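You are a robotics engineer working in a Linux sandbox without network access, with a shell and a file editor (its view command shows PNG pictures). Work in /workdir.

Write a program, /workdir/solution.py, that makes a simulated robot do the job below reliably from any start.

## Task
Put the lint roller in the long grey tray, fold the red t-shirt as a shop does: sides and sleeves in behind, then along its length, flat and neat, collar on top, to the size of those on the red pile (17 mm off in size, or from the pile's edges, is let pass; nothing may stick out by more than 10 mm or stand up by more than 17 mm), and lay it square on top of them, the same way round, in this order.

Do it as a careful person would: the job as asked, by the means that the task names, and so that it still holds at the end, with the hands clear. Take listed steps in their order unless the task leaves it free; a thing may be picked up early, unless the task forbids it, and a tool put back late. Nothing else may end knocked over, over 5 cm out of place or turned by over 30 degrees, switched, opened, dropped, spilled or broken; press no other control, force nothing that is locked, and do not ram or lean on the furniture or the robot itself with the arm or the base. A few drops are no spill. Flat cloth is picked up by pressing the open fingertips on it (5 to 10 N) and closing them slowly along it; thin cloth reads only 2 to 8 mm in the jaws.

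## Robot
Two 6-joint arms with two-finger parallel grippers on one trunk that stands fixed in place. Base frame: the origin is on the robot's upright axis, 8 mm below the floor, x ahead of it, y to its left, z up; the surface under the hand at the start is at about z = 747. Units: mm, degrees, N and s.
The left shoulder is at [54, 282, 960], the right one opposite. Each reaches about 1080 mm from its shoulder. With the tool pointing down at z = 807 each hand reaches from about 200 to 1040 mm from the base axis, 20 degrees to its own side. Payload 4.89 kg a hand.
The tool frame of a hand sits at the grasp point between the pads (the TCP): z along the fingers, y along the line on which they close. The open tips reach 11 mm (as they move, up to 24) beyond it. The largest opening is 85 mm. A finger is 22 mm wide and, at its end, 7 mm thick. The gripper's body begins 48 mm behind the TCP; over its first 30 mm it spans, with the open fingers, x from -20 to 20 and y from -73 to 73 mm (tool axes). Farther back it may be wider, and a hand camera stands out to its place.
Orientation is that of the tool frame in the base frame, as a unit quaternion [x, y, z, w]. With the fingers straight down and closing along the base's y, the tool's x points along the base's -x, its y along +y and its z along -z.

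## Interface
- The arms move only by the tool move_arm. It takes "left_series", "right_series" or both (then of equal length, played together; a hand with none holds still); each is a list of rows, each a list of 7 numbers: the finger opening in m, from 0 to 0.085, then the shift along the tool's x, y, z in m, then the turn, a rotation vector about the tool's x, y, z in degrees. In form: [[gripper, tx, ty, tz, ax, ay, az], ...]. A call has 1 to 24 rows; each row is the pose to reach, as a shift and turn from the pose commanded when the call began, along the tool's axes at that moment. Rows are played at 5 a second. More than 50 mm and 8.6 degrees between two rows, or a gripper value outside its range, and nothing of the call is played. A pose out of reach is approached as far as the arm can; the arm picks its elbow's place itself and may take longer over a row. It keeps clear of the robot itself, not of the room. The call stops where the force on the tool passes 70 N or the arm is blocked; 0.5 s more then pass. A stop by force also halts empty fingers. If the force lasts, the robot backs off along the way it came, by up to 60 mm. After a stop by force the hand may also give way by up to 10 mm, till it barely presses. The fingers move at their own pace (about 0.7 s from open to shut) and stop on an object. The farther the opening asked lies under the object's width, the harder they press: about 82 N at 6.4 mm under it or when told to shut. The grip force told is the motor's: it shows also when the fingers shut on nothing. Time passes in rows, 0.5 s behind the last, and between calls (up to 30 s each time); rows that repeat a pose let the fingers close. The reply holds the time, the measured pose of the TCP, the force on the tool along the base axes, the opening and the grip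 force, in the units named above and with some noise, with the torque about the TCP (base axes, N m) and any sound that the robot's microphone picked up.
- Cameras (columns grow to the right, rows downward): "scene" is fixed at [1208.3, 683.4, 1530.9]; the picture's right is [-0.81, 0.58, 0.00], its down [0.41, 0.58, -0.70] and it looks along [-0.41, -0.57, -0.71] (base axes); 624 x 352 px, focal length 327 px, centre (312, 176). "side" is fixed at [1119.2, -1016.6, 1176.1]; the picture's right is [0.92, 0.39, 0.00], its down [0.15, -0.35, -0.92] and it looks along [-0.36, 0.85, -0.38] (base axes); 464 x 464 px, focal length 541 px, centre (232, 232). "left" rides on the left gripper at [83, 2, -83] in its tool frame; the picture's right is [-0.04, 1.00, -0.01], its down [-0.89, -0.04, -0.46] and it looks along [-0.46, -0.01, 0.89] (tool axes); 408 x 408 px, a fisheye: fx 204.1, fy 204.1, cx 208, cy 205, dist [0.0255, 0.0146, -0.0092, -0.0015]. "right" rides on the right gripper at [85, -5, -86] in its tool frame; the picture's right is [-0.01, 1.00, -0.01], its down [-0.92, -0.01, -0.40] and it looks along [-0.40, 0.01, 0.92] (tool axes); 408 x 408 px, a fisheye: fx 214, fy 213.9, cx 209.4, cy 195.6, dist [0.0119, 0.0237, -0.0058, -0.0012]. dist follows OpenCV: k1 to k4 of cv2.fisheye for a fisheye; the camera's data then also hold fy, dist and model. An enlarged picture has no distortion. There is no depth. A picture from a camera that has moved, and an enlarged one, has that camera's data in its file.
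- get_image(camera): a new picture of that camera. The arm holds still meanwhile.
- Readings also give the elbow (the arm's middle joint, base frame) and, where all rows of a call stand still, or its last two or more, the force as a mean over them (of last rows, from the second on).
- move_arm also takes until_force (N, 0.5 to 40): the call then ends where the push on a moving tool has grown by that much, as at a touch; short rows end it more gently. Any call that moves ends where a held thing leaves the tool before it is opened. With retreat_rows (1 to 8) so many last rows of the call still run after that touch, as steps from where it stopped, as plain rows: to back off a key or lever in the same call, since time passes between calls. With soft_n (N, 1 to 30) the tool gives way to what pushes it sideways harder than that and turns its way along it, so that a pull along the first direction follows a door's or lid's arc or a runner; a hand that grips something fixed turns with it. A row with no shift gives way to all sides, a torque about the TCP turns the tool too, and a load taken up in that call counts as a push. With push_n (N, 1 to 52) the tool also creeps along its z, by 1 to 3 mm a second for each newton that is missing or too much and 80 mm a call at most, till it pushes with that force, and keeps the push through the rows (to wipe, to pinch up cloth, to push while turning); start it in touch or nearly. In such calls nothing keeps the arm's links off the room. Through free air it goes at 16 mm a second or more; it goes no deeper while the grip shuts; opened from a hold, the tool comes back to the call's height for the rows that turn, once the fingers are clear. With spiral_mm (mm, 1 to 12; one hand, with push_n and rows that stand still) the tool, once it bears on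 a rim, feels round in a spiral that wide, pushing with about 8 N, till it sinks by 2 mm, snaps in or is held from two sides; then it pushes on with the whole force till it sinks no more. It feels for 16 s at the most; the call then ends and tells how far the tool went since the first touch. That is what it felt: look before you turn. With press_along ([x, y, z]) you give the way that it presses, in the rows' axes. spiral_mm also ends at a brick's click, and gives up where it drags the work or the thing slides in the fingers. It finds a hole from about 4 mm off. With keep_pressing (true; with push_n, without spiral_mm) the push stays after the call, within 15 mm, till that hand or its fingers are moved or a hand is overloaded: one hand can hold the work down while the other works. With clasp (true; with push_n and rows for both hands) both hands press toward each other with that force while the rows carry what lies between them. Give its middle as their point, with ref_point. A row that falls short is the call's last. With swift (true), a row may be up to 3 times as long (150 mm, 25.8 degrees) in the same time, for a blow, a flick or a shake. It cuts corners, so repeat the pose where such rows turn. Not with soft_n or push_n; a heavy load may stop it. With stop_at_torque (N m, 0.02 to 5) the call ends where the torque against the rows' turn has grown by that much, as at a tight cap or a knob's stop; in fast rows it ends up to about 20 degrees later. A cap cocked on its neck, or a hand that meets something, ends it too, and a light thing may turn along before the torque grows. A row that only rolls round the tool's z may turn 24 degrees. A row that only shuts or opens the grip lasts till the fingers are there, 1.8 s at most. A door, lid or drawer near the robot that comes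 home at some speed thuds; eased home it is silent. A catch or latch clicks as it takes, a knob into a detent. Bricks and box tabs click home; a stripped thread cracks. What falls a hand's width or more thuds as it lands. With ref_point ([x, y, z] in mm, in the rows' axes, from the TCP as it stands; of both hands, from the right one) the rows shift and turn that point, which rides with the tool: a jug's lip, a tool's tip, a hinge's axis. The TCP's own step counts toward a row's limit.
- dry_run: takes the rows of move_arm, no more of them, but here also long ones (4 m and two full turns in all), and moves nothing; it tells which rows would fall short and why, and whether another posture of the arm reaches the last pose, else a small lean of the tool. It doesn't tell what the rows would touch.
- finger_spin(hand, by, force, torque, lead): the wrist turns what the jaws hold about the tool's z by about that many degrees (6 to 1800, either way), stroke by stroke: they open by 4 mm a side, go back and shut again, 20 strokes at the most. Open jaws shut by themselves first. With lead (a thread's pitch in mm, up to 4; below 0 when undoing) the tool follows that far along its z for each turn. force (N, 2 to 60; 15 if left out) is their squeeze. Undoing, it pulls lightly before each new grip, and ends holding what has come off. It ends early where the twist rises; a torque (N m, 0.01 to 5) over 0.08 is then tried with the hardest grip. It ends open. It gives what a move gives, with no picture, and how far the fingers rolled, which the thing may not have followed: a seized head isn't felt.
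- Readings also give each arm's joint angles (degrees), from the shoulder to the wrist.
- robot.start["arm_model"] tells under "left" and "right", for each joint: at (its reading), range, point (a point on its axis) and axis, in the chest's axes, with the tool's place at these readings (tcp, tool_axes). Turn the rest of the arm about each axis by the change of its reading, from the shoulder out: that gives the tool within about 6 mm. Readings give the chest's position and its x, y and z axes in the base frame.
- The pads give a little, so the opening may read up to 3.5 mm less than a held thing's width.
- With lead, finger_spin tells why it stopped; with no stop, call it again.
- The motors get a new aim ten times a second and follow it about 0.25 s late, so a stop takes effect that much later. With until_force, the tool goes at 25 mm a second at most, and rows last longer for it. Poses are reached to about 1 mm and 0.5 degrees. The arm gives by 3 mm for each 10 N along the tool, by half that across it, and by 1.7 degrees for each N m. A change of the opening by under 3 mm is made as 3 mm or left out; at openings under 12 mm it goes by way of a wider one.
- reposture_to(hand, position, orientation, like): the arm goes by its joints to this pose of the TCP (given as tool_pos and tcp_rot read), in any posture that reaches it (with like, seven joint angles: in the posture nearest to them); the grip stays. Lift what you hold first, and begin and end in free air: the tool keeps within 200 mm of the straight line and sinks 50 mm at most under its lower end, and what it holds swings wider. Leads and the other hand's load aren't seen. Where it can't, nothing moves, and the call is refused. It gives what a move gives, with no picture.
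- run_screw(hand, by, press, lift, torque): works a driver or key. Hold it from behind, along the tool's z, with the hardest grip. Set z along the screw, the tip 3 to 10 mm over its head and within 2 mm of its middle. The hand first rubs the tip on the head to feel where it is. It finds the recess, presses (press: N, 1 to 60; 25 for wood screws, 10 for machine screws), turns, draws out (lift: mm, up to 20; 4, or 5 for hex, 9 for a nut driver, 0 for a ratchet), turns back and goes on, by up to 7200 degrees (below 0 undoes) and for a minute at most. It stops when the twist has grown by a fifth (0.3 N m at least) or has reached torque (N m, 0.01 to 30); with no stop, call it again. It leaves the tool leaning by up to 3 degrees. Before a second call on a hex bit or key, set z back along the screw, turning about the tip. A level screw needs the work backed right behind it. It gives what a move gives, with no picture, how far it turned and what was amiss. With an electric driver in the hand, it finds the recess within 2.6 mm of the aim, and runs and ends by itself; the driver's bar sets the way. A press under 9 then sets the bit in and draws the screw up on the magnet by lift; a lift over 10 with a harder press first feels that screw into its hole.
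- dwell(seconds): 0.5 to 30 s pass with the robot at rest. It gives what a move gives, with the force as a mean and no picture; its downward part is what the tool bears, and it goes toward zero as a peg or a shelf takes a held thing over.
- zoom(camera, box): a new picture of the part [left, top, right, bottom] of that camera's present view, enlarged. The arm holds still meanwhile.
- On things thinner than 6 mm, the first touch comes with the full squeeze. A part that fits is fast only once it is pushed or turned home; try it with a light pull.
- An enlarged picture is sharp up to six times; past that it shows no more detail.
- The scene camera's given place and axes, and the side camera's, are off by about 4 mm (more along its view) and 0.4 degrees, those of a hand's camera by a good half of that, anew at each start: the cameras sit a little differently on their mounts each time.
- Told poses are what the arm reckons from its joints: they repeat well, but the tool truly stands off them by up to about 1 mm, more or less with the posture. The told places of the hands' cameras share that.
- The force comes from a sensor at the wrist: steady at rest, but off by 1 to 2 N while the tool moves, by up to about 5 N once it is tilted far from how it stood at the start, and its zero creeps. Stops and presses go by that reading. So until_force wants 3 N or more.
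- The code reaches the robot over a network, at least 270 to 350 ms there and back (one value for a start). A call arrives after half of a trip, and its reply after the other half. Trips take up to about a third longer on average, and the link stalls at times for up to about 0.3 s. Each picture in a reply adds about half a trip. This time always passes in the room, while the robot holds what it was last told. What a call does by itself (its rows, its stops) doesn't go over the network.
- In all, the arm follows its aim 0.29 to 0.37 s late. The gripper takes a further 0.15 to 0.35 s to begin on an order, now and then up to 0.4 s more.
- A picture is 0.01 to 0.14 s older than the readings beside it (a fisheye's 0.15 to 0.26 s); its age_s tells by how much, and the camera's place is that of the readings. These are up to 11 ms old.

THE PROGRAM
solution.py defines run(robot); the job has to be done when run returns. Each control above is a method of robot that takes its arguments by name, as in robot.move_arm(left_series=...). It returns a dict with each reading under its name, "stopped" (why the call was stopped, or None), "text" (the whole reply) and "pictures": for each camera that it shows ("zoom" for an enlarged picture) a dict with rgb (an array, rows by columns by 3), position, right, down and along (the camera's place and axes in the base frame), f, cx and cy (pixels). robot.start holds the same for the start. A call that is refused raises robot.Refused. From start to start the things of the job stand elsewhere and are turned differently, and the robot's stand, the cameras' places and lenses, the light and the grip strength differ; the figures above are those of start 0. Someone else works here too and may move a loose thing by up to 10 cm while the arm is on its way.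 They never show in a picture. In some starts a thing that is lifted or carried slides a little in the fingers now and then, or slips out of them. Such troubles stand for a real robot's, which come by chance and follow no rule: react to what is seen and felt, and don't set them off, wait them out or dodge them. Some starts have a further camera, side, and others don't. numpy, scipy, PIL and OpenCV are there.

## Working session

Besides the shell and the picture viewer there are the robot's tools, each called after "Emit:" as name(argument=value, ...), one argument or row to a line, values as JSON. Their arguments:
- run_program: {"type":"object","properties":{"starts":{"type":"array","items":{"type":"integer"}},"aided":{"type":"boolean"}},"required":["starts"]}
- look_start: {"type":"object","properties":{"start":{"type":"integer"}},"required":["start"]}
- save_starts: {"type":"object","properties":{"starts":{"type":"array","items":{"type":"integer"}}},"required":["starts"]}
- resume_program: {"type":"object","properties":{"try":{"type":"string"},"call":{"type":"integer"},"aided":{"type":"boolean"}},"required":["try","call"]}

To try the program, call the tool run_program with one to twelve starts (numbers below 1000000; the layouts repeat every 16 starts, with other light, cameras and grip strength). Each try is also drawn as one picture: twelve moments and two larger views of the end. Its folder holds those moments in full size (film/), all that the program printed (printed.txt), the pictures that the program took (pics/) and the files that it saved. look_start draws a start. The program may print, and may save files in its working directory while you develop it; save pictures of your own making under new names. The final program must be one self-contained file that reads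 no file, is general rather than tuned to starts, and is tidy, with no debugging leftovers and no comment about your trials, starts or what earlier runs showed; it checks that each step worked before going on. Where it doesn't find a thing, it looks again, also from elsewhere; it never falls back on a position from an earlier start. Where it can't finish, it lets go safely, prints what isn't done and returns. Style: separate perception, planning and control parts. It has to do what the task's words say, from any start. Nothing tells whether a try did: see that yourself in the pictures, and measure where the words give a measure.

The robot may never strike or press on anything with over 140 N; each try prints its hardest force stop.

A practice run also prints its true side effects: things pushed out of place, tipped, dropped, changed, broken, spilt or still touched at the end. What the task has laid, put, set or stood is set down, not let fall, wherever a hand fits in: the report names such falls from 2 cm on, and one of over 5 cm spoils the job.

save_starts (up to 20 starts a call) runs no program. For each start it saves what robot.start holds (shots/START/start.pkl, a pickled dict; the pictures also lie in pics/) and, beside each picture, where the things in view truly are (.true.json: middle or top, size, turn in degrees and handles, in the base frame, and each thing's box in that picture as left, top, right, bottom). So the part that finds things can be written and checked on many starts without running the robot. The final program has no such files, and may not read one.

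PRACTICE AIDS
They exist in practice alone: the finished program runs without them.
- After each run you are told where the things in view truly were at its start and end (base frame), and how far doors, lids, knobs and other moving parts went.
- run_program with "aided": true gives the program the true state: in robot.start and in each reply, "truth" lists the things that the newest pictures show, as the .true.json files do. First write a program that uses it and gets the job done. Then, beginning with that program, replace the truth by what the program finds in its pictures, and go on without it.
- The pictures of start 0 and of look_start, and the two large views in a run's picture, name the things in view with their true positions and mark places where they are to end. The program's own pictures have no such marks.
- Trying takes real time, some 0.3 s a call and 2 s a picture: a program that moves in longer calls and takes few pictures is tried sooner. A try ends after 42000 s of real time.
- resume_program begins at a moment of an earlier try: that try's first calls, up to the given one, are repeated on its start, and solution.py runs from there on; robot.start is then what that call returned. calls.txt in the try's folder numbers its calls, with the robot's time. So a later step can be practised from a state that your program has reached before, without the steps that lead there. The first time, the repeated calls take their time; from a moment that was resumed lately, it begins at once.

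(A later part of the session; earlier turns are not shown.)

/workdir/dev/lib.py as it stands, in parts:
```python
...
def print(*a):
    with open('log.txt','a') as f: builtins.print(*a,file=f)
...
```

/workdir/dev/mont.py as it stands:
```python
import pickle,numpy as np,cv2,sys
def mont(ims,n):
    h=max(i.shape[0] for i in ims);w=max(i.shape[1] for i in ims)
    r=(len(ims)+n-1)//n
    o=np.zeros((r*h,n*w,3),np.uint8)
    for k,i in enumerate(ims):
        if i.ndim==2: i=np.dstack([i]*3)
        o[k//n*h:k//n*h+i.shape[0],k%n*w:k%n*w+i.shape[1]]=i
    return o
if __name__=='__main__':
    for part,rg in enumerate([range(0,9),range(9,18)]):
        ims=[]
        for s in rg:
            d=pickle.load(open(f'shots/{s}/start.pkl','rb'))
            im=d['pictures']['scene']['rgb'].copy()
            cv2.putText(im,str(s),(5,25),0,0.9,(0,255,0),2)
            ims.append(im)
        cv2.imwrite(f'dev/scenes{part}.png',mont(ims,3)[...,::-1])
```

```bash
cd /workdir; sed -n 470,900p dev/core.py; cat solution.py; cat dev/wrap.py
```

```text
                               for hand, (pinch, u, lead), lean in zip((OTHER[far], far), ends, leans)}
            except Trouble:
                continue
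    raise Trouble('the shirt lies out of reach')


def plan_length_fold(strip):
    """Each hand's pinch at the strip's waist, and its ways up and down."""
    hem = strip.frame.moved(-strip.length / 2)
    plans = {}
    for hand, side in SIDE.items():
        rot = leaned(pointing_down(hem.yaw - 90 * side), -side * hem.v, WAIST_LEAN)
        v = side * WAIST_PINCH[1]
        ways = [[leaning_to_reach(hand, hem.at(u, v, height), leaned(rot, hem.u, tilt), hem.u)
                 for u, height, tilt in way] for way in (FOLD_UP, FOLD_DOWN)]
        plans[hand] = (resting_at(hem.at(WAIST_PINCH[0], v, 1), rot, 50), *ways)
    return plans


def plan_carry(packet, pile):
    """Each hand's grip on a side edge of the folded shirt, and its ways up, over and down."""
    half = packet.width / 2 - EDGE_INSET - EDGE_OPENING / 2 * np.cos(np.radians(EDGE_LEAN))
    rise = pile.frame.z - packet.frame.z
    plans = {}
    for hand, side in SIDE.items():
        def pose(frame, along, height, slack, lean):
            rot = leaned(pointing_down(frame.yaw), -side * frame.v, lean)
            point = frame.at(EDGE_GRIP + along, side * (half - slack), height)
            return leaning_to_reach(hand, point, rot, -side * frame.v, 76 - lean)

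        start = resting_at(packet.frame.at(EDGE_GRIP, side * half), pose(packet.frame, 0, 0, 0, EDGE_LEAN).rot,
                           EDGE_OPENING)
        lift = [pose(packet.frame, 0, 40, 10, 32), pose(packet.frame, 0, rise + 95, 10, 45)]
        landing = [pose(pile.frame, *step) for step in LANDING]
        plans[hand] = (start, lift, landing[:1], landing[1:])
    return plans


def stage(plans, index):
    return {hand: plan[index] for hand, plan in plans.items()}


# ----------------------------------------------------------------------------------------------
# Control
# ----------------------------------------------------------------------------------------------

class Arms:
    """Moves the hands through poses in the base frame, and keeps their latest readings."""
    ROWS_PER_SECOND, MOST_ROWS, TURN_RATE = 5, 23, 39.0

    def __init__(self, robot):
        self.robot = robot
        self.reading = robot.start
        self.grip = {hand: min(OPEN, self.gap(hand)) for hand in SIDE}

    def pose(self, hand):
        return Pose(np.array(self.reading[f'{hand}_tool_pos'], float),
                    Rotation.from_quat(self.reading[f'{hand}_tcp_rot']), self.grip[hand])

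    def gap(self, hand):
        return self.reading[f'{hand}_finger_gap']

    def push(self, hand):
        return self.reading[f'{hand}_ft_force'][2]

    def play(self, rows, **options):
        """Plays each hand's poses as rows; tells whether a touch that was asked for ended them."""
        count = len(next(iter(rows.values())))
        for part in np.array_split(np.arange(count), -(-count // self.MOST_ROWS)):
            part = np.r_[part[0] - 1, part] if part[0] else part
            series = {}
            for hand, poses in rows.items():
                tcp, rot, _ = self.pose(hand)
                series[f'{hand}_series'] = [
                    [poses[i].grip / 1000, *(rot.inv().apply(poses[i].tcp - tcp) / 1000).tolist(),
                     *(rot.inv() * poses[i].rot).as_rotvec(degrees=True).tolist()] for i in part]
                self.grip[hand] = poses[part[-1]].grip
            self.reading = self.robot.move_arm(**series, **options)
            stopped = self.reading['stopped']
            if stopped and 'until_force' in options:
                return True
            if stopped:
                raise Trouble(f'the arm was stopped: {stopped}')
            if any(np.linalg.norm(self.pose(hand).tcp - rows[hand][part[-1]].tcp) > 15 for hand in rows):
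                raise Trouble('a hand fell short of its way')
        return False

    def follow(self, ways, speed=225.0, **options):
        """Moves the hands together, at an even pace, through equally many poses each."""
        ways = {hand: [self.pose(hand), *way] for hand, way in ways.items()}
        legs = np.max([[max(np.linalg.norm(b.tcp - a.tcp) / speed,
                            np.degrees((a.rot.inv() * b.rot).magnitude()) / self.TURN_RATE, 1e-3)
                        for a, b in zip(way, way[1:])] for way in ways.values()], 0)
        times = np.r_[0, np.cumsum(legs)]
        ticks = np.linspace(0, times[-1], int(np.ceil(times[-1] * self.ROWS_PER_SECOND)) + 1)[1:]
        rows = {}
        for hand, way in ways.items():
            tcps = np.stack([np.interp(ticks, times, axis) for axis in np.array([pose.tcp for pose in way]).T], 1)
            rots = Slerp(times, Rotation.concatenate([pose.rot for pose in way]))(ticks)
            rows[hand] = [Pose(tcps[i], rots[i], way[leg].grip) for i, leg in enumerate(np.searchsorted(times, ticks))]
        return self.play(rows, **options)

    def travel(self, goals, clear):
        """Takes empty hands to their goals, keeping the TCP above the height `clear` on the way."""
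        def raised(pose, grip=None):
            return pose.shifted(max(0, clear - pose.tcp[2]) * UP, grip)

        ways = {}
        for hand, goal in goals.items():
            start, end = raised(self.pose(hand)), raised(goal)
            turns = [(pose.rot * pointing_down(0).inv()).as_rotvec() for pose in (start, end)]
            halfway = Pose((start.tcp + end.tcp) / 2, Rotation.from_rotvec(np.mean(turns, 0)) * pointing_down(0),
                           goal.grip)
            ways[hand] = [start, halfway, end, goal]
        self.follow(ways)

    def feel_down(self, hand, depth):
        """Lowers a hand till it touches; gives its fingertips' height, or None if it met nothing."""
        touched = self.follow({hand: [self.pose(hand).shifted(-depth * UP)]}, 22, until_force=4)
        return self.pose(hand).tcp[2] - tip_reach(self.gap(hand)) if touched else None

    def set_grip(self, hand, grip):
        self.grip[hand] = grip
        self.reading = self.robot.move_arm(**{f'{hand}_series': [[grip / 1000, 0, 0, 0, 0, 0, 0]] * 2})

    def pinch(self, poses, press):
        """Presses the open fingertips on cloth and shuts them; gives the gaps that remain."""
        self.follow({hand: [pose.shifted(12 * UP)] for hand, pose in poses.items()})
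        unloaded = {hand: self.push(hand) for hand in poses}
        poses = {hand: pose.shifted(-press * UP) for hand, pose in poses.items()}
        self.play({hand: [pose.shifted(up * UP) for up in (6.5, 2.5, 0.7, 0)] for hand, pose in poses.items()})
        for _ in range(3):
            missing = {hand: 5 - (self.push(hand) - unloaded[hand]) for hand in poses}
            if all(-5 < force < 2.5 for force in missing.values()):
                break
            poses = {hand: pose.shifted(-0.3 * missing[hand] * UP) for hand, pose in poses.items()}
            self.play({hand: [pose] for hand, pose in poses.items()})
        self.play({hand: [self.pose(hand).shifted(up * UP, 0) for up in (0.5, 1.0, 1.5)] for hand in poses})
        return {hand: self.gap(hand) for hand in poses}

    def let_go(self, hands, opening):
        """Opens the fingers a little and draws them back along themselves."""
        self.play({hand: [self.pose(hand).shifted(self.pose(hand).rot.apply([0, 0, -back]), opening)
                          for back in (0.6, 1.2, 1.8, 2.4, 5, 15, 35, 60)] for hand in hands})


class Eyes:
    """Finds things with the cameras, moving the hands to where they see them well."""
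    WORK = Frame(770, 0, 747)
    STATIONS = ((690, 330), (600, 150), (720, 470), (520, 380))

    def __init__(self, robot, arms):
        self.robot, self.arms = robot, arms
        self.table = self.WORK.z

    def picture(self, camera):
        return self.robot.get_image(camera=camera)['pictures'][camera]

    def close_view(self, hand, frame, radius):
        """What the hand's camera shows about a place, enlarged where that adds detail."""
        camera = self.picture(hand)
        size = np.array(camera['rgb'].shape[1::-1])
        corners = project(camera, frame.at(radius * np.array([1, 1, -1, -1, 1, -1, 0, 0]),
                                           radius * np.array([1, -1, 1, -1, 0, 0, 1, -1])))
        low, high = np.clip(corners.min(0), 0, size), np.clip(corners.max(0), 0, size)
        if 20 < min(high - low) and max(high - low) < 0.65 * size[0]:
            camera = self.robot.zoom(camera=hand, box=[int(edge) for edge in (*low, *high)])['pictures']['zoom']
        return TopView(camera, frame, radius, radius)

    def move_over(self, places, height):
        """Brings the cameras of some hands over places; a hand without a place stands aside."""
        goals = {hand: viewpoint(hand, Frame(*places[hand][:2], self.table), height) if hand in places
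                 else parked(hand, self.table) for hand in SIDE}
        self.arms.travel(goals, self.table + 150)

    def survey(self, station):
        self.move_over({hand: (station[0], side * station[1]) for hand, side in SIDE.items()}, 440)
        return [self.picture(hand) for hand in SIDE]

    def spot(self, finder, level, cameras):
        """Roughly where a thing is on the whole table, or None."""
        found = [finder(TopView(camera, self.WORK._replace(z=self.table + level), 380, 690, 2.0)) for camera in cameras]
        ranked = [(not thing.whole, thing.frame.distance(camera['position']), thing.frame)
                  for thing, camera in zip(found, cameras) if thing]
        return min(ranked)[2] if ranked else None

    def hints(self, finder, level, last_seen):
        """Places to look for a thing at: where it was last, then where other views show it."""
        yield last_seen
        for station in self.STATIONS:
            yield self.spot(finder, level, self.survey(station))
        yield self.spot(finder, level, [self.picture('scene')])

    def locate(self, name, finder, last_seen, level, radius, height):
        """A thing measured from right above, its outline taken to lie `level` over the table."""
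        for place in self.hints(finder, level, last_seen):
            for _ in range(3 if place else 0):
                hand = 'left' if place.y > 0 else 'right'
                self.move_over({hand: (place.x - 0.14 * radius, place.y)}, height)
                thing = finder(self.close_view(hand, Frame(place.x, place.y, self.table + level), radius))
                if thing and thing.whole and thing.frame.distance(place) < 50:
                    return thing._replace(frame=thing.frame._replace(z=self.table))
                place = thing.frame if thing else self.spot(finder, level, [self.picture(hand)])
                if place is None:
                    break
        raise Trouble(f'the {name} was not found')


class Job:
    """The steps of the task, each checked before the next begins."""

    def __init__(self, robot):
        self.arms = Arms(robot)
        self.eyes = Eyes(robot, self.arms)
        self.seen = {}
        self.table_felt = False
        self.shirt = self.pile = self.strip = self.packet = None
        # For each thing: its finder, its outline's level, the radius to view and the camera's height.
        self.things = {
            'lint roller': (find_roller, 24, 170, 300),
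            'tray': (find_tray, 22, 185, 340),
            'shirt': (find_shirt, 3, 330, 440),
            'pile': (lambda view: find_folded(view, (180, 300), (640, -1000)), 52, 160, 390),
            'strip': (lambda view: find_folded(view, (370, 490), self.seen['strip']), 8, 290, 420),
            'folded shirt': (lambda view: find_folded(view, (170, 310), self.seen['folded shirt']), 20, 165, 340),
            'stack': (lambda view: find_folded(view, (170, 330), self.pile.frame), 76, 160, 400),
        }

    @property
    def table(self):
        return self.eyes.table

    def locate(self, name):
        finder, *view = self.things[name]
        thing = self.eyes.locate(name, finder, self.seen.get(name), *view)
        self.seen[name] = thing.frame
        return thing

    def look_around(self):
        cameras = self.eyes.survey(Eyes.STATIONS[0])
        self.eyes.table = table_height(*cameras, Eyes.WORK)
        for name in ('lint roller', 'tray', 'shirt', 'pile'):
            self.seen[name] = self.eyes.spot(*self.things[name][:2], cameras)
        self.shirt = self.locate('shirt')

    # The lint roller

    def stow_roller(self):
        tray = self.locate('tray')
        for _ in range(10):
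            roller = self.locate('lint roller')
            if lies_in(roller, tray):
                return
            tray_hand = 'left' if tray.frame.y > 0 else 'right'
            reverse = abs(wrap(roller.frame.yaw + 10 * SIDE[tray_hand])) > 100
            direct = reaches(tray_hand, handle_pose(roller.frame, reverse, 70, OPEN))
            hand = tray_hand if direct else OTHER[tray_hand]
            try:
                if not self.pick_roller(hand, roller.frame, reverse):
                    continue
                if not direct:
                    self.lay_roller(hand, relay_place(self.shirt, hand, reverse), reverse)
                elif not self.roller_to_tray(hand, roller.frame, tray, reverse):
                    tray = self.locate('tray')
            except Slipped:
                self.seen['lint roller'] = Frame(*self.arms.pose(hand).tcp)
                self.arms.set_grip(hand, 50)
                tray = self.locate('tray')
        raise Trouble('the lint roller would not go into the tray')

    def pick_roller(self, hand, roller, reverse):
        """Takes the roller by its handle and lifts it; tells whether the hand has it."""
        arms = self.arms
        arms.travel({hand: handle_pose(roller, reverse, 70, OPEN), OTHER[hand]: parked(OTHER[hand], self.table)},
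                    self.table + 94)
        again = find_roller(TopView(self.eyes.picture(hand), roller._replace(z=self.table + 26), 200, 200))
        if again is None or again.frame.distance(roller) > 15 or abs(wrap(again.frame.yaw - roller.yaw)) > 10:
            return False
        roller = roller.moved(0, roller.local(again.frame.at(-HANDLE_GRIP))[1])
        arms.follow({hand: [handle_pose(roller, reverse, 32, 50)]}, 80)
        support = arms.feel_down(hand, 50)
        if support is not None and abs(support - self.table) < 9 and not self.table_felt:
            self.eyes.table, self.table_felt = support, True
        arms.follow({hand: [arms.pose(hand).shifted(8 * UP)]})
        arms.set_grip(hand, 0)
        held = 12 < arms.gap(hand) < 32
        if not held:
            arms.set_grip(hand, 50)
            arms.follow({hand: [arms.pose(hand).shifted(60 * UP)]})
        else:
            self.carry_roller(hand, [arms.pose(hand).shifted(CARRY_HEIGHT * UP)], 100)
        return held

    def carry_roller(self, hand, way, speed=180):
        try:
            self.arms.follow({hand: way}, speed)
        finally:
            if self.arms.gap(hand) < 10:
                raise Slipped('the lint roller slipped out')

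    def lay_roller(self, hand, place, reverse):
        """Sets the held roller down at a place by touch, and lets go of it."""
        place = place._replace(z=self.table)
        self.carry_roller(hand, [handle_pose(place, reverse, 5 + CARRY_HEIGHT, 0)])
        self.arms.feel_down(hand, CARRY_HEIGHT + 10)
        self.arms.set_grip(hand, 45)
        self.arms.follow({hand: [self.arms.pose(hand).shifted(60 * UP)]}, 150)
        self.seen['lint roller'] = place

    def roller_to_tray(self, hand, origin, tray, reverse):
        """Brings the roller in past the pile; takes it back to `origin` if the tray has been moved."""
        place = tray.frame.moved(turn=180 * reverse)._replace(z=self.table)
        gate = Frame(min(place.x, 900), place.y - 280 * SIDE[hand], self.table, place.yaw)
        halfway = Frame(*(origin.at() + gate.at()) / 2, 180 * reverse)
        way = [handle_pose(frame, reverse, 5 + CARRY_HEIGHT, 0) for frame in (halfway, gate, place)]
        self.carry_roller(hand, way)
        if not tray_lies_at(TopView(self.eyes.picture(hand), tray.frame._replace(z=self.table + 22), 220, 140), tray):
            self.carry_roller(hand, way[1::-1])
            self.lay_roller(hand, origin, reverse)
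            return False
        self.lay_roller(hand, place, reverse)
        return True

    # The shirt

    def take_cloth(self, poses, least_gap, press):
        """Pinches cloth with both hands, pressing deeper each time that one gets too little."""
        for attempt in range(3):
            self.arms.travel({hand: pose.shifted(50 * UP) for hand, pose in poses.items()}, self.table + 70)
            if min(self.arms.pinch(poses, press + attempt).values()) > least_gap:
                return
            self.arms.let_go(poses, next(iter(poses.values())).grip)
        raise Trouble('the fingers did not get hold of the cloth')

    def carry_cloth(self, ways, speed):
        self.arms.follow(ways, speed)
        if min(self.arms.gap(hand) for hand in ways) < 0.8:
            raise Slipped('the cloth slipped out of the fingers')

    def fold_sides(self):
        """Lifts the shirt by one fold line and lays it down to and fro, so that both sides end behind."""
        self.pile = self.locate('pile')
        shirt = self.locate('shirt')
        place, plans = plan_side_folds(shirt._replace(frame=shirt.frame._replace(z=self.table + 2)), self.pile)
        self.take_cloth(stage(plans, 0), 1.5, 0.5)
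        for index, speed in ((1, 220), (2, 150), (3, 110)):
            self.carry_cloth(stage(plans, index), speed)
        self.arms.let_go(SIDE, 22)
        self.seen['strip'] = place.moved(220)
        self.strip = self.locate('strip')

    def fold_length(self):
        """Lifts the strip by its waist and lays it down toward the robot, the hem's half underneath."""
        plans = plan_length_fold(self.strip._replace(frame=self.strip.frame._replace(z=self.table + 2)))
        self.take_cloth(stage(plans, 0), 3, 1)
        for index, speed in ((1, 150), (2, 130)):
            self.carry_cloth(stage(plans, index), speed)
        self.arms.let_go(SIDE, 30)
        self.seen['folded shirt'] = self.strip.frame
        self.packet = self.locate('folded shirt')

    def measure_pile(self):
        pile = self.locate('pile')
        hand = 'left' if pile.frame.y > 0 else 'right'
        self.arms.travel({hand: tips_at(pile.frame.at(height=85), pointing_down(0), 40)}, self.table + 110)
        top = self.arms.feel_down(hand, 70)
        if top is None:
            raise Trouble('the top of the pile was not felt')
        self.pile = pile._replace(frame=pile.frame._replace(z=top))

    def stack(self):
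        """Carries the folded shirt by both side edges and lays it on the pile."""
        self.measure_pile()
        self.eyes.move_over({}, 0)
        plans = plan_carry(self.packet, self.pile)
        self.take_cloth(stage(plans, 0), 4, 0)
        for index, speed in ((1, 120), (2, 200), (3, 70)):
            self.carry_cloth(stage(plans, index), speed)
        self.arms.let_go(SIDE, 30)
        self.arms.travel({'left': parked('left', self.table)}, self.table + 170)
        self.seen['stack'] = self.pile.frame
        return self.locate('stack')

    def stand_clear(self):
        self.eyes.move_over({}, 0)


def run(robot):
    job = Job(robot)
    job.look_around()
    job.stow_roller()
    job.fold_sides()
    job.fold_length()
    job.stack()
    job.stand_clear()
import sys; sys.path.insert(0,'/workdir/dev')
from wrap import *
def stereo(j,tag):
    P=j.pile.frame; cs=[]
    for v in (-45,45):
        j.arms.travel({'right':viewpoint('right',P.moved(-10,v),300)},P.z+100)
        j.eyes.close_view('right',P._replace(z=P.z+20),130); cs.append(j.p.lastpic)
    pickle.dump((cs,P),open(f'stereo_{tag}.pkl','wb'))
def final(j,tag):
    t=j.p.truth['folded red t-shirt']; j.rep(tag,Frame(*t['centre'][:2],t['foot_top_z'][1],t['yaw']+90))
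@guarded
def run(robot):
    N=start_no()
    j=Dev(robot); j.look_around(); j.stow_roller(); log('table felt',j.table)
    j.fold_sides(); j.fold_length(); j.stack(); log('pile top',j.pile.frame.z-j.table); final(j,'END')
    P=j.pile.frame; j.snap('end',P.at(),150); stereo(j,'a')
    if N%2:
        spots=[(-95,72),(-95,-72),(-98,0),(-55,75),(-55,-75),(10,75),(10,-75)]
        for u,v in spots:
            R=pointing_down(P.yaw)
            j.arms.follow({'right':[tips_at(P.at(u,v,h),R,16) for h in (60,30,15)]},150); f=j.arms.push('right')
            j.arms.follow({'right':[tips_at(P.at(u,v,60),R,16)]}); j.eyes.picture('right')
            log('  pat',u,v,f,'top',r(j.p.truth['red t-shirt']['top_z']-P.z))
        j.locate('stack'); final(j,'PAT'); j.snap('pat',P.at(),150); stereo(j,'b')
"""development harness: logs calls, truth and pictures"""
import os,time,pickle,traceback,numpy as np,cv2
import core
from core import *
T0=time.time()
def log(*a):
    with open('log.txt','a') as f: print(*a,file=f)
def start_no(): return int(os.getcwd().split('start')[-1].split('_')[0])
def r(x,n=0): 
    x=np.round(np.array(x,float),n); return (x.astype(int) if n==0 else x).tolist()
class Proxy:
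    def __init__(s,robot):
        s.robot=robot; s.start=robot.start; s.Refused=robot.Refused; s.truth={}; s.n=0; s.lastpic=None; s.note(robot.start)
    def note(s,rep):
        for t in sorted(rep.get('truth') or [],key=lambda t:t.get('centre',[0,0,0])[2]): s.truth[t['name']]=t
    def __getattr__(s,name):
        f=getattr(s.robot,name)
        def call(**kw):
            rep=f(**kw); s.note(rep); s.n+=1
            for k,c in (rep.get('pictures') or {}).items():
                s.lastpic=c; pickle.dump((c,dict(s.truth)),open(f'c{s.n:03d}_{kw.get("camera")}_{k}.pkl','wb'))
            if name=='move_arm':
                with open('moves.txt','a') as o:
                    print(s.n,f"[{rep['t']:.0f}] rt{time.time()-T0:.0f}",*[f"{h[0]}:{r(rep[h+'_tool_pos'],1)} g{rep[h+'_finger_gap']} F{rep[h+'_ft_force']}" for h in SIDE if h+'_series' in kw],rep['stopped'] or '',*[(k,rep[k]) for k in rep if 'short' in k or 'sound' in k or 'heard' in k],file=o)
            return rep
        return call
def rect(c,frame,hl,hw,step=1.):
    u,v=np.meshgrid(np.arange(hl,-hl,-step),np.arange(hw,-hw,-step),indexing='ij')
    return cv2.remap(c['rgb'],project(c,frame.at(u,v)).astype(np.float32)-.5,None,cv2.INTER_CUBIC)[...,::-1]
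class Dev(Job):
    def __init__(s,robot):
        s.p=Proxy(robot); Job.__init__(s,s.p); s.k=0
        pinch=s.arms.pinch
        def p2(*a,**k):
            g=pinch(*a,**k); log(' pinch',g); return g
        s.arms.pinch=p2
    def locate(s,name):
        t=Job.locate(s,name); s.k+=1
        tn={'tray':'long grey tray','shirt':'red t-shirt','pile':'folded red t-shirt','lint roller':'lint roller'}.get(name)
        tr=s.p.truth.get(tn)
        log(f"[{s.arms.reading['t']:.0f}] #{s.p.n} rt{time.time()-T0:.0f}",name,r(t.frame,1),*([r(t.length),r(t.width)] if name!='shirt' else []),*(['true',tr['centre'],tr.get('yaw')] if tr else []))
        if name in('strip','folded shirt','stack'):
            log('   widths',r(t.widths[::3]),'out',r(t.sticks_out)); s.rep(name,t.frame)
        if name not in('pile',): cv2.imwrite(f"t{s.k:02d}_{name.split()[0]}.png",rect(s.p.lastpic,Frame(t.frame.x,t.frame.y,s.table+s.things[name][1]),s.things[name][2]-20,min(s.things[name][2]-20,150 if name=='strip' else 999)))
        return t
    def rep(s,tag,frame):
        t=s.p.truth.get('red t-shirt')
        if not t: return
        f=lambda q:r([*frame.local(q),q[2]-frame.z])
        log('  ',tag,'own',[f(q) for q in t['own_corners']],'neck',f(t['neck']),'mid',f(t['centre']),'top',r(t['top_z']-frame.z),'corn',[f(q)[:2] for q in t['corners']])
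    def snap(s,name,p,rad=170,cams=('side','scene'),n=1):
        for cam in [c for c in cams if c in s.p.start['pictures']][:n]:
            c=s.p.start['pictures'][cam]; h,w=c['rgb'].shape[:2]
            u=project(c,p); k=rad*c['f']/np.linalg.norm(np.array(p)-c['position']); kv=k*h/w
            if w>h: k*=1.3;kv*=1.3
            k=min(k,w/2);kv=min(kv,h/2); u=np.clip(u,[k,kv],[w-k,h-kv])
            q=s.p.zoom(camera=cam,box=[int(u[0]-k),int(u[1]-kv),int(u[0]+k),int(u[1]+kv)])
            cv2.imwrite(f'v_{name}_{cam}.png',q['pictures']['zoom']['rgb'][...,::-1])
def guarded(f):
    def run(robot):
        try: f(robot)
        except Exception: log(traceback.format_exc()); print('EXC')
    return run
```

```bash
cd /workdir; for n in 224 225 227 229 234 239; do echo == $n; cat runs/011_start$n/log.txt | cut -c1-260; done; ls runs/011_start225
```

```text
== 224
[9] #5 rt13 shirt [784.3, -28.1, 743.0, 1.8] true [781.0, -27.0, 750.0] None
[13] #8 rt18 tray [906.3, -480.3, 743.0, -93.1] 258 92 true [903.0, -479.0, 760.0] -93.0
[18] #11 rt25 lint roller [900.0, 392.1, 743.0, -61.5] 231 27 true [896.0, 390.0, 771.0] -151.0
[44] #25 rt56 lint roller [667.8, 190.6, 747.5, 1.3] 225 26 true [666.0, 189.0, 771.0] -89.0
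[80] #42 rt99 lint roller [909.9, -475.1, 747.5, -93.3] 225 30 true [906.0, -478.0, 774.0] 177.0
table felt 747.5217314044006
[84] #45 rt104 pile [675.3, -429.7, 747.5, -0.6] 215 175 true [673.0, -428.0, 799.0] -92.0
[89] #47 rt109 shirt [777.8, -31.9, 747.5, 1.5] true [781.0, -27.0, 750.0] None
 pinch {'right': 2.9, 'left': 3.5}
[122] #58 rt669 strip [770.0, 48.6, 747.5, 2.1] 440 200
   widths [216, 213, 206, 204, 200, 200, 200, 201, 201, 201, 200, 199, 197, 195, 193, 192] out 13
   strip own [[-224, 55, 1], [-220, -65, 1], [109, 29, 1], [111, -62, 5]] neck [207, 17, 1] mid [6, -1, 7] top 26 corn [[202, 96], [-220, 110], [-220, -108], [195, -93]]
 pinch {'left': 6.4, 'right': 4.0}
[151] #68 rt1284 folded shirt [771.3, 45.6, 747.5, 1.4] 235 232
   widths [202, 207, 218, 232, 242, 247, 245, 232] out 11
   folded shirt own [[71, 74, 11], [47, -129, 5], [30, -27, 4], [7, -27, 11]] neck [104, 31, 1] mid [-21, 4, 14] top 53 corn [[88, 118], [-113, 92], [-108, -95], [80, -108]]
[157] #71 rt1291 pile [675.1, -429.5, 747.5, -0.7] 214 175 true [673.0, -428.0, 799.0] -92.0
 pinch {'left': 6.4, 'right': 4.4}
[200] #88 rt2155 stack [682.7, -422.4, 747.5, -2.1] 217 232
   widths [196, 210, 224, 232, 239, 244, 237] out 6
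   stack own [[65, 88, 65], [41, -113, 44], [51, -36, 77], [34, 3, 68]] neck [98, 31, 64] mid [-13, 5, 75] top 106 corn [[76, 117], [-112, 90], [-93, -102], [70, -120]]
pile top 62.183350129673386
   END own [[75, 94, 3], [51, -107, -18], [60, -30, 15], [44, 9, 6]] neck [108, 37, 2] mid [-3, 11, 13] top 44 corn [[86, 123], [-102, 96], [-84, -96], [79, -114]]
== 225
[8] #5 rt12 shirt [759.7, 2.6, 735.0, 10.2] true [759.0, 0.0, 739.0] None
[14] #8 rt19 tray [936.9, -401.2, 735.0, -90.9] 259 96 true [939.0, -402.0, 749.0] -91.0
[18] #10 rt23 lint roller [577.4, 355.5, 735.0, 52.9] 204 24 true [579.0, 355.0, 758.0] -37.0
[52] #27 rt63 lint roller [937.5, -397.9, 736.6, -90.6] 210 30 true [936.0, -402.0, 762.0] 179.0
table felt 736.6217314044005
[55] #30 rt68 pile [672.6, -419.9, 736.6, 10.9] 219 179 true [675.0, -421.0, 788.0] -80.0
[60] #32 rt73 shirt [759.4, 3.1, 736.6, 10.1] true [759.0, 0.0, 739.0] None
 pinch {'right': 2.4, 'left': 2.4}
[92] #42 rt554 strip [741.1, 40.4, 736.6, 11.9] 435 193
   widths [192, 193, 194, 193, 192, 193, 194, 194, 194, 194, 193, 192, 191, 189, 189, 186] out 1
   strip own [[-219, 60, 1], [-221, -54, 1], [109, 40, 0], [117, -62, 5]] neck [210, 8, 1] mid [9, 0, 6] top 27 corn [[205, 85], [-216, 91], [-220, -101], [200, -93]]
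 pinch {'left': 5.2, 'right': 6.4}
[122] #52 rt1154 folded shirt [740.8, 43.4, 736.6, 12.4] 229 201
   widths [201, 193, 197, 199, 203, 206, 208, 201] out 4
   folded shirt own [[60, 43, 7], [45, -66, 9], [9, -5, 4], [28, -42, 10]] neck [108, 6, 1] mid [-18, -3, 15] top 43 corn [[97, 101], [-96, 93], [-99, -97], [101, -95]]
[127] #55 rt1160 pile [672.4, -420.2, 736.6, 10.9] 219 179 true [675.0, -421.0, 788.0] -80.0
 pinch {'left': 5.2, 'right': 3.2}
 pinch {'left': 5.6, 'right': 7.1}
[182] #78 rt2322 stack [677.1, -409.9, 736.6, 11.8] 218 214
   widths [201, 218, 220, 215, 211, 213, 211] out 4
   stack own [[58, 46, 66], [38, -76, 72], [8, -9, 67], [30, -40, 73]] neck [103, 7, 63] mid [-14, -3, 78] top 107 corn [[87, 102], [-88, 98], [-93, -104], [87, -101]]
pile top 61.6833501296735
   END own [[60, 58, 4], [44, -65, 10], [13, 2, 5], [36, -29, 11]] neck [106, 21, 1] mid [-10, 7, 16] top 45 corn [[87, 116], [-87, 106], [-86, -97], [94, -88]]
  pat -95 72 0.3 top 45
  pat -95 -72 0.3 top 45
  pat -98 0 0.2 top 45
  pat -55 75 3.6 top 45
  pat -55 -75 3.6 top 41
  pat 10 75 0.9 top 40
  pat 10 -75 1.3 top 40
[218] #109 rt2703 stack [678.6, -410.9, 736.6, 11.7] 220 211
   widths [197, 216, 217, 215, 209, 211, 209] out 5
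   stack own [[56, 47, 66], [38, -75, 72], [8, -8, 67], [29, -39, 72]] neck [103, 8, 63] mid [-15, -2, 77] top 101 corn [[87, 103], [-92, 100], [-97, -102], [95, -92]]
   PAT own [[60, 58, 4], [45, -65, 10], [13, 2, 5], [36, -29, 10]] neck [108, 21, 1] mid [-10, 7, 15] top 39 corn [[89, 115], [-90, 106], [-89, -96], [103, -80]]
== 227
[8] #5 rt13 shirt [758.2, 84.1, 736.0, 6.9] true [766.0, 94.0, 734.0] None
[13] #8 rt19 tray [872.3, -333.4, 736.0, -96.6] 251 93 true [867.0, -334.0, 743.0] -97.0
[18] #11 rt24 lint roller [598.8, 416.7, 736.0, -28.1] 204 24 true [599.0, 416.0, 753.0] -118.0
[42] #25 rt52 lint roller [621.9, 289.9, 731.0, 6.8] 208 24 true [622.0, 290.0, 753.0] -83.0
[77] #42 rt93 lint roller [877.0, -328.6, 731.0, -97.1] 215 27 true [873.0, -332.0, 757.0] 173.0
table felt 731.0217314044006
[81] #45 rt98 pile [663.6, -307.8, 731.0, 9.5] 218 179 true [660.0, -309.0, 783.0] -82.0
[87] #47 rt104 shirt [759.2, 91.7, 731.0, 8.7] true [766.0, 94.0, 734.0] None
 pinch {'right': 4.0, 'left': 3.6}
[124] #59 rt978 strip [755.8, 49.1, 731.0, 10.9] 433 197
   widths [202, 199, 202, 201, 198, 197, 198, 198, 198, 197, 196, 194, 194, 193, 190, 187] out 4
   strip own [[-223, 57, 2], [-222, -58, 2], [109, 38, 1], [113, -61, 6]] neck [210, 8, 2] mid [8, 2, 6] top 31 corn [[206, 88], [-217, 105], [-220, -101], [197, -92]]
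 pinch {'left': 6.8, 'right': 6.0}
[155] #69 rt1631 folded shirt [760.9, 51.3, 731.0, 11.1] 226 202
   widths [193, 194, 199, 202, 206, 210, 207, 201] out 5
   folded shirt own [[82, 62, 2], [58, -54, 2], [28, 8, 5], [27, -35, 28]] neck [106, 9, 2] mid [-14, 1, 15] top 40 corn [[100, 98], [-105, 91], [-103, -94], [89, -100]]
[161] #72 rt1638 pile [663.3, -307.8, 731.0, 9.5] 218 179 true [660.0, -309.0, 783.0] -82.0
 pinch {'left': 6.8, 'right': 4.8}
[202] #88 rt2436 stack [673.1, -307.2, 731.0, 7.3] 223 214
   widths [172, 208, 208, 217, 216, 214, 219] out 4
   stack own [[76, 79, 64], [71, -62, 74], [40, -7, 71], [23, -34, 74]] neck [99, 11, 63] mid [-8, 1, 77] top 107 corn [[87, 99], [-92, 95], [-76, -107], [83, -106]]
pile top 58.47050039636656
   END own [[90, 78, 2], [83, -63, 12], [53, -8, 9], [36, -34, 12]] neck [112, 9, 1] mid [5, 1, 15] top 45 corn [[102, 98], [-77, 96], [-64, -106], [95, -107]]
  pat -95 72 0.9 top 49
  pat -95 -72 0.4 top 49
  pat -98 0 0.3 top 49
  pat -55 75 3.5 top 45
  pat -55 -75 1.8 top 45
  pat 10 75 3.3 top 41
  pat 10 -75 3.6 top 42
[238] #119 rt2743 stack [674.7, -307.7, 731.0, 7.2] 224 215
   widths [175, 208, 210, 218, 216, 215, 218] out 3
   stack own [[74, 80, 64], [71, -61, 72], [39, -6, 71], [21, -33, 74]] neck [99, 10, 62] mid [-8, 2, 76] top 100 corn [[88, 100], [-100, 95], [-81, -107], [91, -99]]
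   PAT own [[90, 78, 2], [85, -62, 10], [53, -8, 9], [36, -34, 12]] neck [114, 8, 0] mid [6, 1, 14] top 38 corn [[104, 98], [-85, 96], [-67, -107], [104, -101]]
== 229
[9] #5 rt13 shirt [773.5, -74.0, 733.0, -0.6] true [773.0, -73.0, 733.0] None
[14] #8 rt20 tray [877.1, -540.2, 733.0, -101.2] 257 97 true [874.0, -539.0, 742.0] -101.0
[20] #10 rt25 lint roller [746.2, 237.2, 733.0, -27.3] 196 22 true [746.0, 235.0, 751.0] -117.0
[43] #23 rt51 lint roller [665.9, 147.5, 731.0, -1.0] 197 23 true [665.0, 147.0, 751.0] -91.0
[80] #40 rt97 lint roller [878.3, -537.7, 731.0, -101.2] 204 26 true [876.0, -541.0, 755.0] 169.0
table felt 731.0217314044006
[83] #43 rt101 pile [614.4, -381.3, 731.0, -2.8] 217 177 true [614.0, -381.0, 782.0] -94.0
[88] #45 rt106 shirt [774.1, -74.1, 731.0, -0.6] true [773.0, -73.0, 733.0] None
 pinch {'right': 2.9, 'left': 2.9}
[125] #55 rt697 strip [767.9, 45.1, 731.0, 0.4] 435 197
   widths [213, 211, 209, 205, 202, 199, 197, 197, 196, 197, 197, 197, 196, 192, 190, 188] out 9
   strip own [[-223, 57, 1], [-224, -62, 1], [102, 40, 0], [116, -51, 5]] neck [207, 9, 1] mid [6, 2, 5] top 22 corn [[204, 87], [-219, 108], [-222, -108], [197, -89]]
 pinch {'left': 4.8, 'right': 6.1}
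[152] #65 rt1212 folded shirt [772.2, 46.8, 731.0, 0.6] 230 207
   widths [208, 205, 207, 206, 209, 212, 210, 203] out 3
   folded shirt own [[56, 47, 3], [44, -63, 8], [0, -2, 4], [14, -27, 12]] neck [105, 7, 1] mid [-23, -2, 13] top 41 corn [[98, 93], [-104, 97], [-104, -101], [97, -94]]
[158] #68 rt1219 pile [614.5, -381.4, 731.0, -2.8] 218 177 true [614.0, -381.0, 782.0] -94.0
 pinch {'left': 6.4, 'right': 4.5}
[212] #85 rt2352 stack [617.0, -365.8, 731.0, -8.9] 224 215
   widths [192, 209, 212, 214, 223, 225, 227] out 9
   stack own [[53, 62, 79], [21, 130, 15], [53, -5, 68], [34, 66, 70]] neck [98, 18, 63] mid [1, 24, 76] top 118 corn [[52, 125], [-96, 85], [-11, -106], [82, -114]]
pile top 61.681898110237626
   END own [[71, 70, 17], [47, 141, -47], [63, 3, 6], [52, 76, 8]] neck [110, 21, 1] mid [15, 39, 14] top 56 corn [[77, 133], [-75, 110], [-13, -90], [79, -108]]
  pat -95 72 -0.1 top 56
  pat -95 -72 0.3 top 56
  pat -98 0 0.1 top 56
  pat -55 75 4.7 top 48
  pat -55 -75 0.3 top 48
  pat 10 75 4.7 top 47
  pat 10 -75 0.3 top 47
[252] #116 rt2607 stack [616.9, -365.8, 731.0, -8.0] 222 222
   widths [186, 204, 209, 216, 225, 228, 231] out 6
   stack own [[56, 61, 77], [24, 129, 14], [54, -7, 67], [35, 65, 69]] neck [100, 15, 63] mid [3, 25, 74] top 109 corn [[55, 125], [-97, 90], [-14, -105], [82, -116]]
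   PAT own [[72, 70, 15], [47, 141, -48], [62, 2, 5], [51, 76, 7]] neck [110, 19, 1] mid [15, 40, 12] top 47 corn [[77, 133], [-78, 114], [-15, -89], [79, -109]]
== 234
[8] #5 rt11 shirt [769.6, 42.9, 738.0, -2.8] true [776.0, 45.0, 739.0] None
[13] #8 rt18 tray [872.5, -378.9, 738.0, -97.9] 265 101 true [866.0, -378.0, 749.0] -98.0
[18] #10 rt23 lint roller [796.1, 408.8, 738.0, 23.9] 198 23 true [798.0, 410.0, 758.0] -66.0
[41] #23 rt48 lint roller [671.7, 266.8, 736.6, -2.8] 199 23 true [673.0, 267.0, 758.0] -93.0
[78] #39 rt91 lint roller [876.7, -381.6, 736.6, -97.7] 204 27 true [872.0, -382.0, 761.0] 172.0
table felt 736.639592084802
[81] #42 rt95 pile [612.6, -330.9, 736.6, -1.3] 216 176 true [610.0, -330.0, 788.0] -92.0
[86] #44 rt100 shirt [770.0, 44.8, 736.6, -2.8] true [776.0, 45.0, 739.0] None
 pinch {'left': 3.5, 'right': 4.1}
[122] #54 rt757 strip [760.1, -12.1, 736.6, -4.6] 431 193
   widths [203, 196, 195, 194, 194, 194, 195, 194, 193, 193, 192, 191, 188, 187, 186, 185] out 6
   strip own [[-223, 58, 1], [-220, -61, 1], [113, 61, 5], [106, -37, 1]] neck [206, -10, 1] mid [5, -1, 6] top 26 corn [[192, 91], [-222, 103], [-214, -102], [204, -89]]
 pinch {'left': 6.7, 'right': 6.7}
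[146] #64 rt1240 folded shirt [760.8, -12.9, 736.6, -5.9] 217 197
   widths [198, 186, 186, 195, 198, 198, 197] out 1
   folded shirt own [[80, 57, 6], [67, -41, 3], [16, 51, 17], [16, -11, 17]] neck [98, -15, 1] mid [-19, 0, 14] top 39 corn [[84, 92], [-101, 96], [-105, -90], [91, -96]]
[151] #67 rt1245 pile [612.5, -331.3, 736.6, -1.5] 216 176 true [610.0, -330.0, 788.0] -92.0
 pinch {'left': 4.3, 'right': 6.4}
[190] #83 rt2024 stack [616.2, -335.3, 736.6, -2.7] 231 205
   widths [155, 159, 209, 201, 206, 206, 206, 202] out 4
   stack own [[126, 60, 27], [70, -41, 71], [48, 34, 77], [43, 52, 69]] neck [92, -13, 70] mid [7, 4, 77] top 108 corn [[134, 82], [-68, 99], [-65, -96], [81, -101]]
pile top 58.017370378813666
   END own [[139, 71, -35], [89, -34, 9], [63, 40, 15], [57, 58, 7]] neck [109, -5, 8] mid [23, 7, 15] top 46 corn [[146, 93], [-57, 99], [-42, -96], [103, -93]]
== 239
[8] #5 rt12 shirt [787.0, -41.9, 750.0, 0.6] true [786.0, -39.0, 750.0] None
[33] #21 rt45 tray [894.4, -476.6, 750.0, -94.7] 261 99 true [893.0, -474.0, 760.0] -95.0
[37] #24 rt51 lint roller [735.0, 324.1, 750.0, 177.5] 214 25 true [733.0, 326.0, 769.0] 88.0
[64] #38 rt82 lint roller [609.9, 242.6, 747.6, 90.6] 217 26 true [612.0, 248.0, 770.0] 0.0
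[104] #54 rt128 lint roller [894.0, -481.5, 747.6, -94.2] 218 30 true [894.0, -482.0, 773.0] 176.0
table felt 747.639592084802
[107] #57 rt133 pile [614.2, -438.4, 747.6, -9.4] 218 178 true [617.0, -436.0, 799.0] -100.0
[112] #59 rt138 shirt [786.0, -43.6, 747.6, 0.3] true [786.0, -39.0, 750.0] None
 pinch {'left': 3.0, 'right': 3.0}
[150] #70 rt775 strip [781.1, -31.3, 747.6, -8.9] 433 196
   widths [198, 200, 199, 198, 198, 198, 197, 197, 196, 195, 193, 191, 191, 190, 189, 189] out 3
   strip own [[-214, 47, 1], [-218, -49, 1], [119, 56, 5], [106, 2, 0]] neck [212, 3, 1] mid [14, 3, 7] top 23 corn [[-214, 102], [-213, -97], [205, -85], [202, 95]]
 pinch {'left': 6.5, 'right': 6.5}
[176] #80 rt1266 folded shirt [781.1, -32.9, 747.6, -10.5] 231 202
   widths [201, 199, 198, 202, 214, 224, 216, 201] out 16
   folded shirt own [[46, 58, 5], [56, -92, 3], [25, 45, 13], [7, 4, 4]] neck [112, 5, 1] mid [-21, 4, 12] top 46 corn [[-113, 95], [-102, -87], [102, -94], [92, 108]]
[181] #83 rt1272 pile [614.0, -438.1, 747.6, -9.3] 217 178 true [617.0, -436.0, 799.0] -100.0
 pinch {'left': 7.6, 'right': 3.4}
 pinch {'left': 6.1, 'right': 2.7}
 pinch {'left': 5.7, 'right': 2.7}
Traceback (most recent call last):
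  File "/workdir/dev/wrap.py", line 61, in run
    try: f(robot)
         ~^^^^^^^
  File "solution.py", line 15, in run
    j.fold_sides(); j.fold_length(); j.stack(); log('pile top',j.pile.frame.z-j.table); final(j,'END')
                                     ~~~~~~~^^
  File "/workdir/dev/core.py", line 845, in stack
    self.take_cloth(stage(plans, 0), 4, 0)
    ~~~~~~~~~~~~~~~^^^^^^^^^^^^^^^^^^^^^^^
  File "/workdir/dev/core.py", line 802, in take_cloth
    raise Trouble('the fingers did not get hold of the cloth')
core.Trouble: the fingers did not get hold of the cloth

c002_left_left.pkl
c003_right_right.pkl
c005_left_left.pkl
c007_right_right.pkl
c008_right_zoom.pkl
c010_left_left.pkl
c012_right_right.pkl
c020_right_right.pkl
c026_right_right.pkl
c027_right_zoom.pkl
c029_right_right.pkl
c030_right_zoom.pkl
c032_left_left.pkl
c042_left_left.pkl
c051_left_left.pkl
c052_left_zoom.pkl
c054_right_right.pkl
c055_right_zoom.pkl
c077_right_right.pkl
c078_right_zoom.pkl
c079_side_zoom.pkl
c081_right_right.pkl
c082_right_zoom.pkl
c084_right_right.pkl
c085_right_zoom.pkl
c088_right_right.pkl
c091_right_right.pkl
c094_right_right.pkl
c097_right_right.pkl
c100_right_right.pkl
c103_right_right.pkl
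c106_right_right.pkl
c108_right_right.pkl
c109_right_zoom.pkl
c110_side_zoom.pkl
c112_right_right.pkl
c113_right_zoom.pkl
c115_right_right.pkl
c116_right_zoom.pkl
calls.txt
film
film.png
log.txt
moves.txt
pics
printed.txt
solution.py
stereo_a.pkl
stereo_b.pkl
t01_shirt.png
t02_tray.png
t03_lint.png
t04_lint.png
t06_shirt.png
t07_strip.png
t08_folded.png
t10_stack.png
t11_stack.png
v_end_side.png
v_pat_side.png
```

```bash
cd /workdir; cat dev/m.py; cat dev/exp_008.py; cat shots/0/pics/*scene.true.json | python3 -c "
import json,sys
d=json.load(sys.stdin)
for t in (d if isinstance(d,list) else d.get('things',d)): print(t)
" | cut -c1-700
```

```text
#!/usr/bin/env python3
# usage: m.py out ncols scale files...
import sys,cv2,numpy as np,os
sys.path.insert(0,'/workdir/dev')
from mont import mont
out,n,sc=sys.argv[1],int(sys.argv[2]),float(sys.argv[3])
ims=[]
for f in sys.argv[4:]:
    i=cv2.imread(f)
    if i is None: continue
    i=cv2.resize(i,None,fx=sc,fy=sc,interpolation=cv2.INTER_AREA if sc<1 else cv2.INTER_CUBIC)
    p=f.split('/'); lab=(p[1].split('start')[-1]+':' if p[0]=='runs' else '')+os.path.basename(f)[:-4]
    cv2.putText(i,lab,(3,13),0,0.45,(0,0,0),3);cv2.putText(i,lab,(3,13),0,0.45,(0,255,0),1)
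    ims.append(i)
o=mont(ims,n);cv2.imwrite(out,o);print(o.shape,len(ims))
import sys; sys.path.insert(0,'/workdir/dev')
from lib import *
def run(robot):
    b=Bot(robot); t0=time.time(); N=start_no()//16%12
    say=b.say; b.say=lambda t='':say('%s rt%.0f'%(t,time.time()-t0))
    sh=b.thing('red t-shirt'); C=np.array(sh['own_corners']); zt=736
    pile=b.thing('folded red t-shirt')
    v=unit(C[0]-C[1]); v[2]=0; u=A(v[1],-v[0],0); O=(C[0]+C[1])/2; O[2]=zt+2
    P=lambda a,c,z=0:O+u*a+v*c+Z*z
    def rep(tag):
        s=b.thing('red t-shirt'); f=lambda q:[int((A(*q)-O)@u),int((A(*q)-O)@v),int(q[2]-O[2]+2)]
        print(tag,'own',[f(q) for q in s['own_corners']],'neck',f(s['neck']),'top',s['top_z']-O[2]+2,'corn',[f(q)[:2] for q in s['corners']])
        return np.array([f(q) for q in s['own_corners']])
    def pinch(spec,g,press=1.5):
        b.go(**{h:[(p+Z*50,R,g),(p+Z*12,R,g)] for h,(p,R) in spec.items()},speed=240,turn=42)
        b.play({h:[(p+Z*dz,R,q) for dz,q in ((5,g),(1,g),(-press+.7,g),(-press,g))] for h,(p,R) in spec.items()}); b.say('press')
        b.play({h:[(p+Z*dz,R,q) for dz,q in ((-press/2+.3,0),(-press/2+.9,0),(-press/2+1.5,0))] for h,(p,R) in spec.items()}); b.say('pinched')
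    def at(t,R,g,zc):
        p=tip2tcp(t,R); p[2]=zc+low(R,g); return p,R
    def release(g,to):
        b.play({h:[(b.pos(h)-b.rot(h).apply([0,0,z]),b.rot(h),g) for z in (.6,1.2,1.8,2.4,5,15,35,60)] for h in H})
    far,near='left','right'; w=97
    Rf=down(0,u[:2]*26); Rn=down(0)
    pinch({far:at(P(412,w),Rf,30,zt+3),near:at(P(25,w),Rn,30,zt+3)},30)
    def path(pts,off=(0,0),**kw):
        b.go(**{h:[(tip2tcp(P(a,c+o,z),Rot.from_rotvec(-u*np.radians(t))*R),Rot.from_rotvec(-u*np.radians(t))*R) for c,z,t in pts] for h,a,R,o in((far,412,Rf,off[0]),(near,25,Rn,off[1]))},**kw)
    c0=100
    path([(w-5,40,0),(w-20,150,0),(w+40,300,0),(c0+160,360,0)],speed=220)
    path([(c0+100,335,0),(c0,280,0),(c0-100,215,0),(c0-150,175,0)],speed=150)
    b.image('left'); K=rep('rev')
    taper=[14,14,-15][N%3]
    cn=K[1][1]+27; cf=K[2][1]-58+taper
    path([(-100,156,0),(-65,140,0),(0,122,0),(40,92,8),(70,52,17),(84,10,25)],off=(cf,cn),speed=110)
    release(22,0)
    c=look(b,'left',P(220,cn),'z',zt); b.say('looked')
    O,u,v,L,W=frame(outline(c,zt+10,P(220,cn))); O[2]=zt+2; rep('strip')
    S={'left':1,'right':-1}
    R={'left':down(-90+np.degrees(np.arctan2(u[1],u[0])),-v[:2]*20),'right':down(90+np.degrees(np.arctan2(u[1],u[0])),v[:2]*20)}
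    if N==11:
        b.snap('before',P(150,0,10),180)
        R={h:down(-90*S[h],-v[:2]*S[h]*5) for h in H}
        for a in (25,75,125):
            b.go(**{h:[(at(P(a,S[h]*(W/2-5)),R[h],18,zt+z)[0],R[h],18) for z in (35,0)] for h in H},speed=120,hold=1); b.say('press')
            b.go(**{h:(b.pos(h)+Z*30,) for h in H})
        b.go(**{h:(b.pos(h)+Z*80+u*100,) for h in H})
        b.snap('after',P(150,0,10),180); rep('pressed')
    hw=[40,55][N//3%2]; peak=[185,205,205][N%3]; g=50
    print('taper',taper,'hw',hw,'peak',peak)
    b.go(**{h:(P(210,S[h]*(hw+60),130),R[h],g) for h in H},speed=240,turn=42)
    pinch({h:at(P(210,S[h]*hw),R[h],g,zt+4) for h in H},g,2)
    def path(pts,**kw):
        T=lambda t:Rot.from_rotvec(-v*np.radians(t))
        b.go(**{h:[(tip2tcp(P(a,S[h]*hw,z),T(t)*R[h]),T(t)*R[h]) for a,z,t in pts] for h in H},**kw); b.say('path')
    path([(245,45,0),(325,130,8),(390,peak-8,15),(415,peak,15)],speed=150)
    b.snap('up',P(400,0,110),170,('side',)); rep('up')
    path([(340,min(peak,192),15),(275,165,15),(210,105,15),(178,48,22),(165,15,30)],speed=130)
    b.image('right'); rep('down')
    release(30,0)
    b.go(**{h:(b.pos(h)+Z*40+v*S[h]*60,) for h in H})
    c=look(b,'left',P(270,0),'l',zt+15,350); b.snap('rel',P(270,0,10),150,('side',))
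    O,u,v,L,W=frame(outline(c,zt+18,P(270,0)),np.arctan2(u[1],u[0])); O[2]=zt+2; rep('packet')
    lean,g,ins=[(12,45,-3),(25,55,-2),(45,50,12),(25,40,4)][N%4]
    print('lean',lean,g,ins)
    def Rs(h,l): return down(np.degrees(np.arctan2(u[1],u[0])),-v[:2]*S[h]*l)
    cl=np.cos(np.radians(lean)); a0=105; hv=W/2-ins-g/2*cl
    b.go(**{h:(P(a0,S[h]*(hv+60),130),Rs(h,lean),g) for h in H},speed=240,turn=42)
    if ins>0:
        b.go(**{h:[at(P(a0,S[h]*(hv+ins+6)),Rs(h,lean),g,zt+z)+(g,) for z in (50,0.3)] for h in H},speed=150)
        b.go(**{h:at(P(a0,S[h]*hv),Rs(h,lean),g,zt+0.3) for h in H},speed=40); b.say('in')
        b.play({h:[(b.pos(h)+Z*dz,b.rot(h),0) for dz in (-.6,-1.2,-1.8)] for h in H}); b.say('pinched')
    else:
        pinch({h:at(P(a0,S[h]*hv),Rs(h,lean),g,zt+1) for h in H},g,1)
    hh=hv-12
    def path(pts,**kw):
        b.go(**{h:[(tip2tcp(P(a0,S[h]*c,z),Rs(h,l)),Rs(h,l)) for c,z,l in pts] for h in H},**kw); b.say('path')
    path([(hh,40,(lean+45)/2),(hh,150,45)],speed=120)
    b.snap('carry',P(a0,0,120),170); rep('carry')
    y=np.radians(pile['yaw']+90); u=A(np.cos(y),np.sin(y),0); v=A(-u[1],u[0],0); O=A(*pile['centre'])-u*L/2; O[2]=pile['foot_top_z'][1]+2
    path([(hh,90,45)],speed=200)
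    path([(hh,40,50),(hv,14,55)],speed=60)
    b.snap('set',P(a0,0,20),170,('side',))
    release(30,0)
    c=look(b,'right',P(115,0),'p',O[2]+10,350); b.snap('end',P(115,0,0),150)
    rep('end'); b.say('end')
{'name': 'lint roller', 'centre': [896.0, 390.0, 771.0], 'size': [46.0, 222.0, 46.0], 'yaw': -151.0, 'tilt': 0, 'foot_top_z': [747.0, 794.0], 'box': [304, 240, 391, 291]}
{'name': 'roller tray', 'top': [903.0, -479.0, 751.0], 'size': [256.0, 90.0], 'yaw': -93.0}
{'name': 'red t-shirt', 'centre': [781.0, -26.0, 750.0], 'corners': [[889.0, 229.0, 750.0], [545.0, 134.0, 749.0], [554.0, -199.0, 750.0], [902.0, -276.0, 750.0]], 'top_z': 756.0, 'own_corners': [[545.0, 134.0, 749.0], [554.0, -199.0, 750.0], [902.0, -276.0, 750.0], [889.0, 229.0, 750.0]], 'lies_open': 1.0, 'neck': [984.0, -21.0, 749.0], 'box': [230, 116, 377, 226]}
{'name': 'folded red t-shirt', 'centre': [674.0, -428.0, 799.0], 'size': [189.0, 229.0, 21.0], 'yaw': -92.0, 'tilt': 0, 'foot_top_z': [789.0, 810.0], 'box': [235, 75, 294, 108]}
{'name': 'folded red t-shirt', 'centre': [672.0, -429.0, 778.0], 'size': [189.0, 229.0, 21.0], 'yaw': -91.0, 'tilt': 0, 'foot_top_z': [766.0, 791.0], 'box': [237, 93, 296, 112]}
{'name': 'folded red t-shirt', 'centre': [678.0, -437.0, 757.0], 'size': [189.0, 229.0, 21.0], 'yaw': -93.0, 'tilt': 0, 'foot_top_z': [745.0, 770.0], 'box': [236, 95, 294, 116]}
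```

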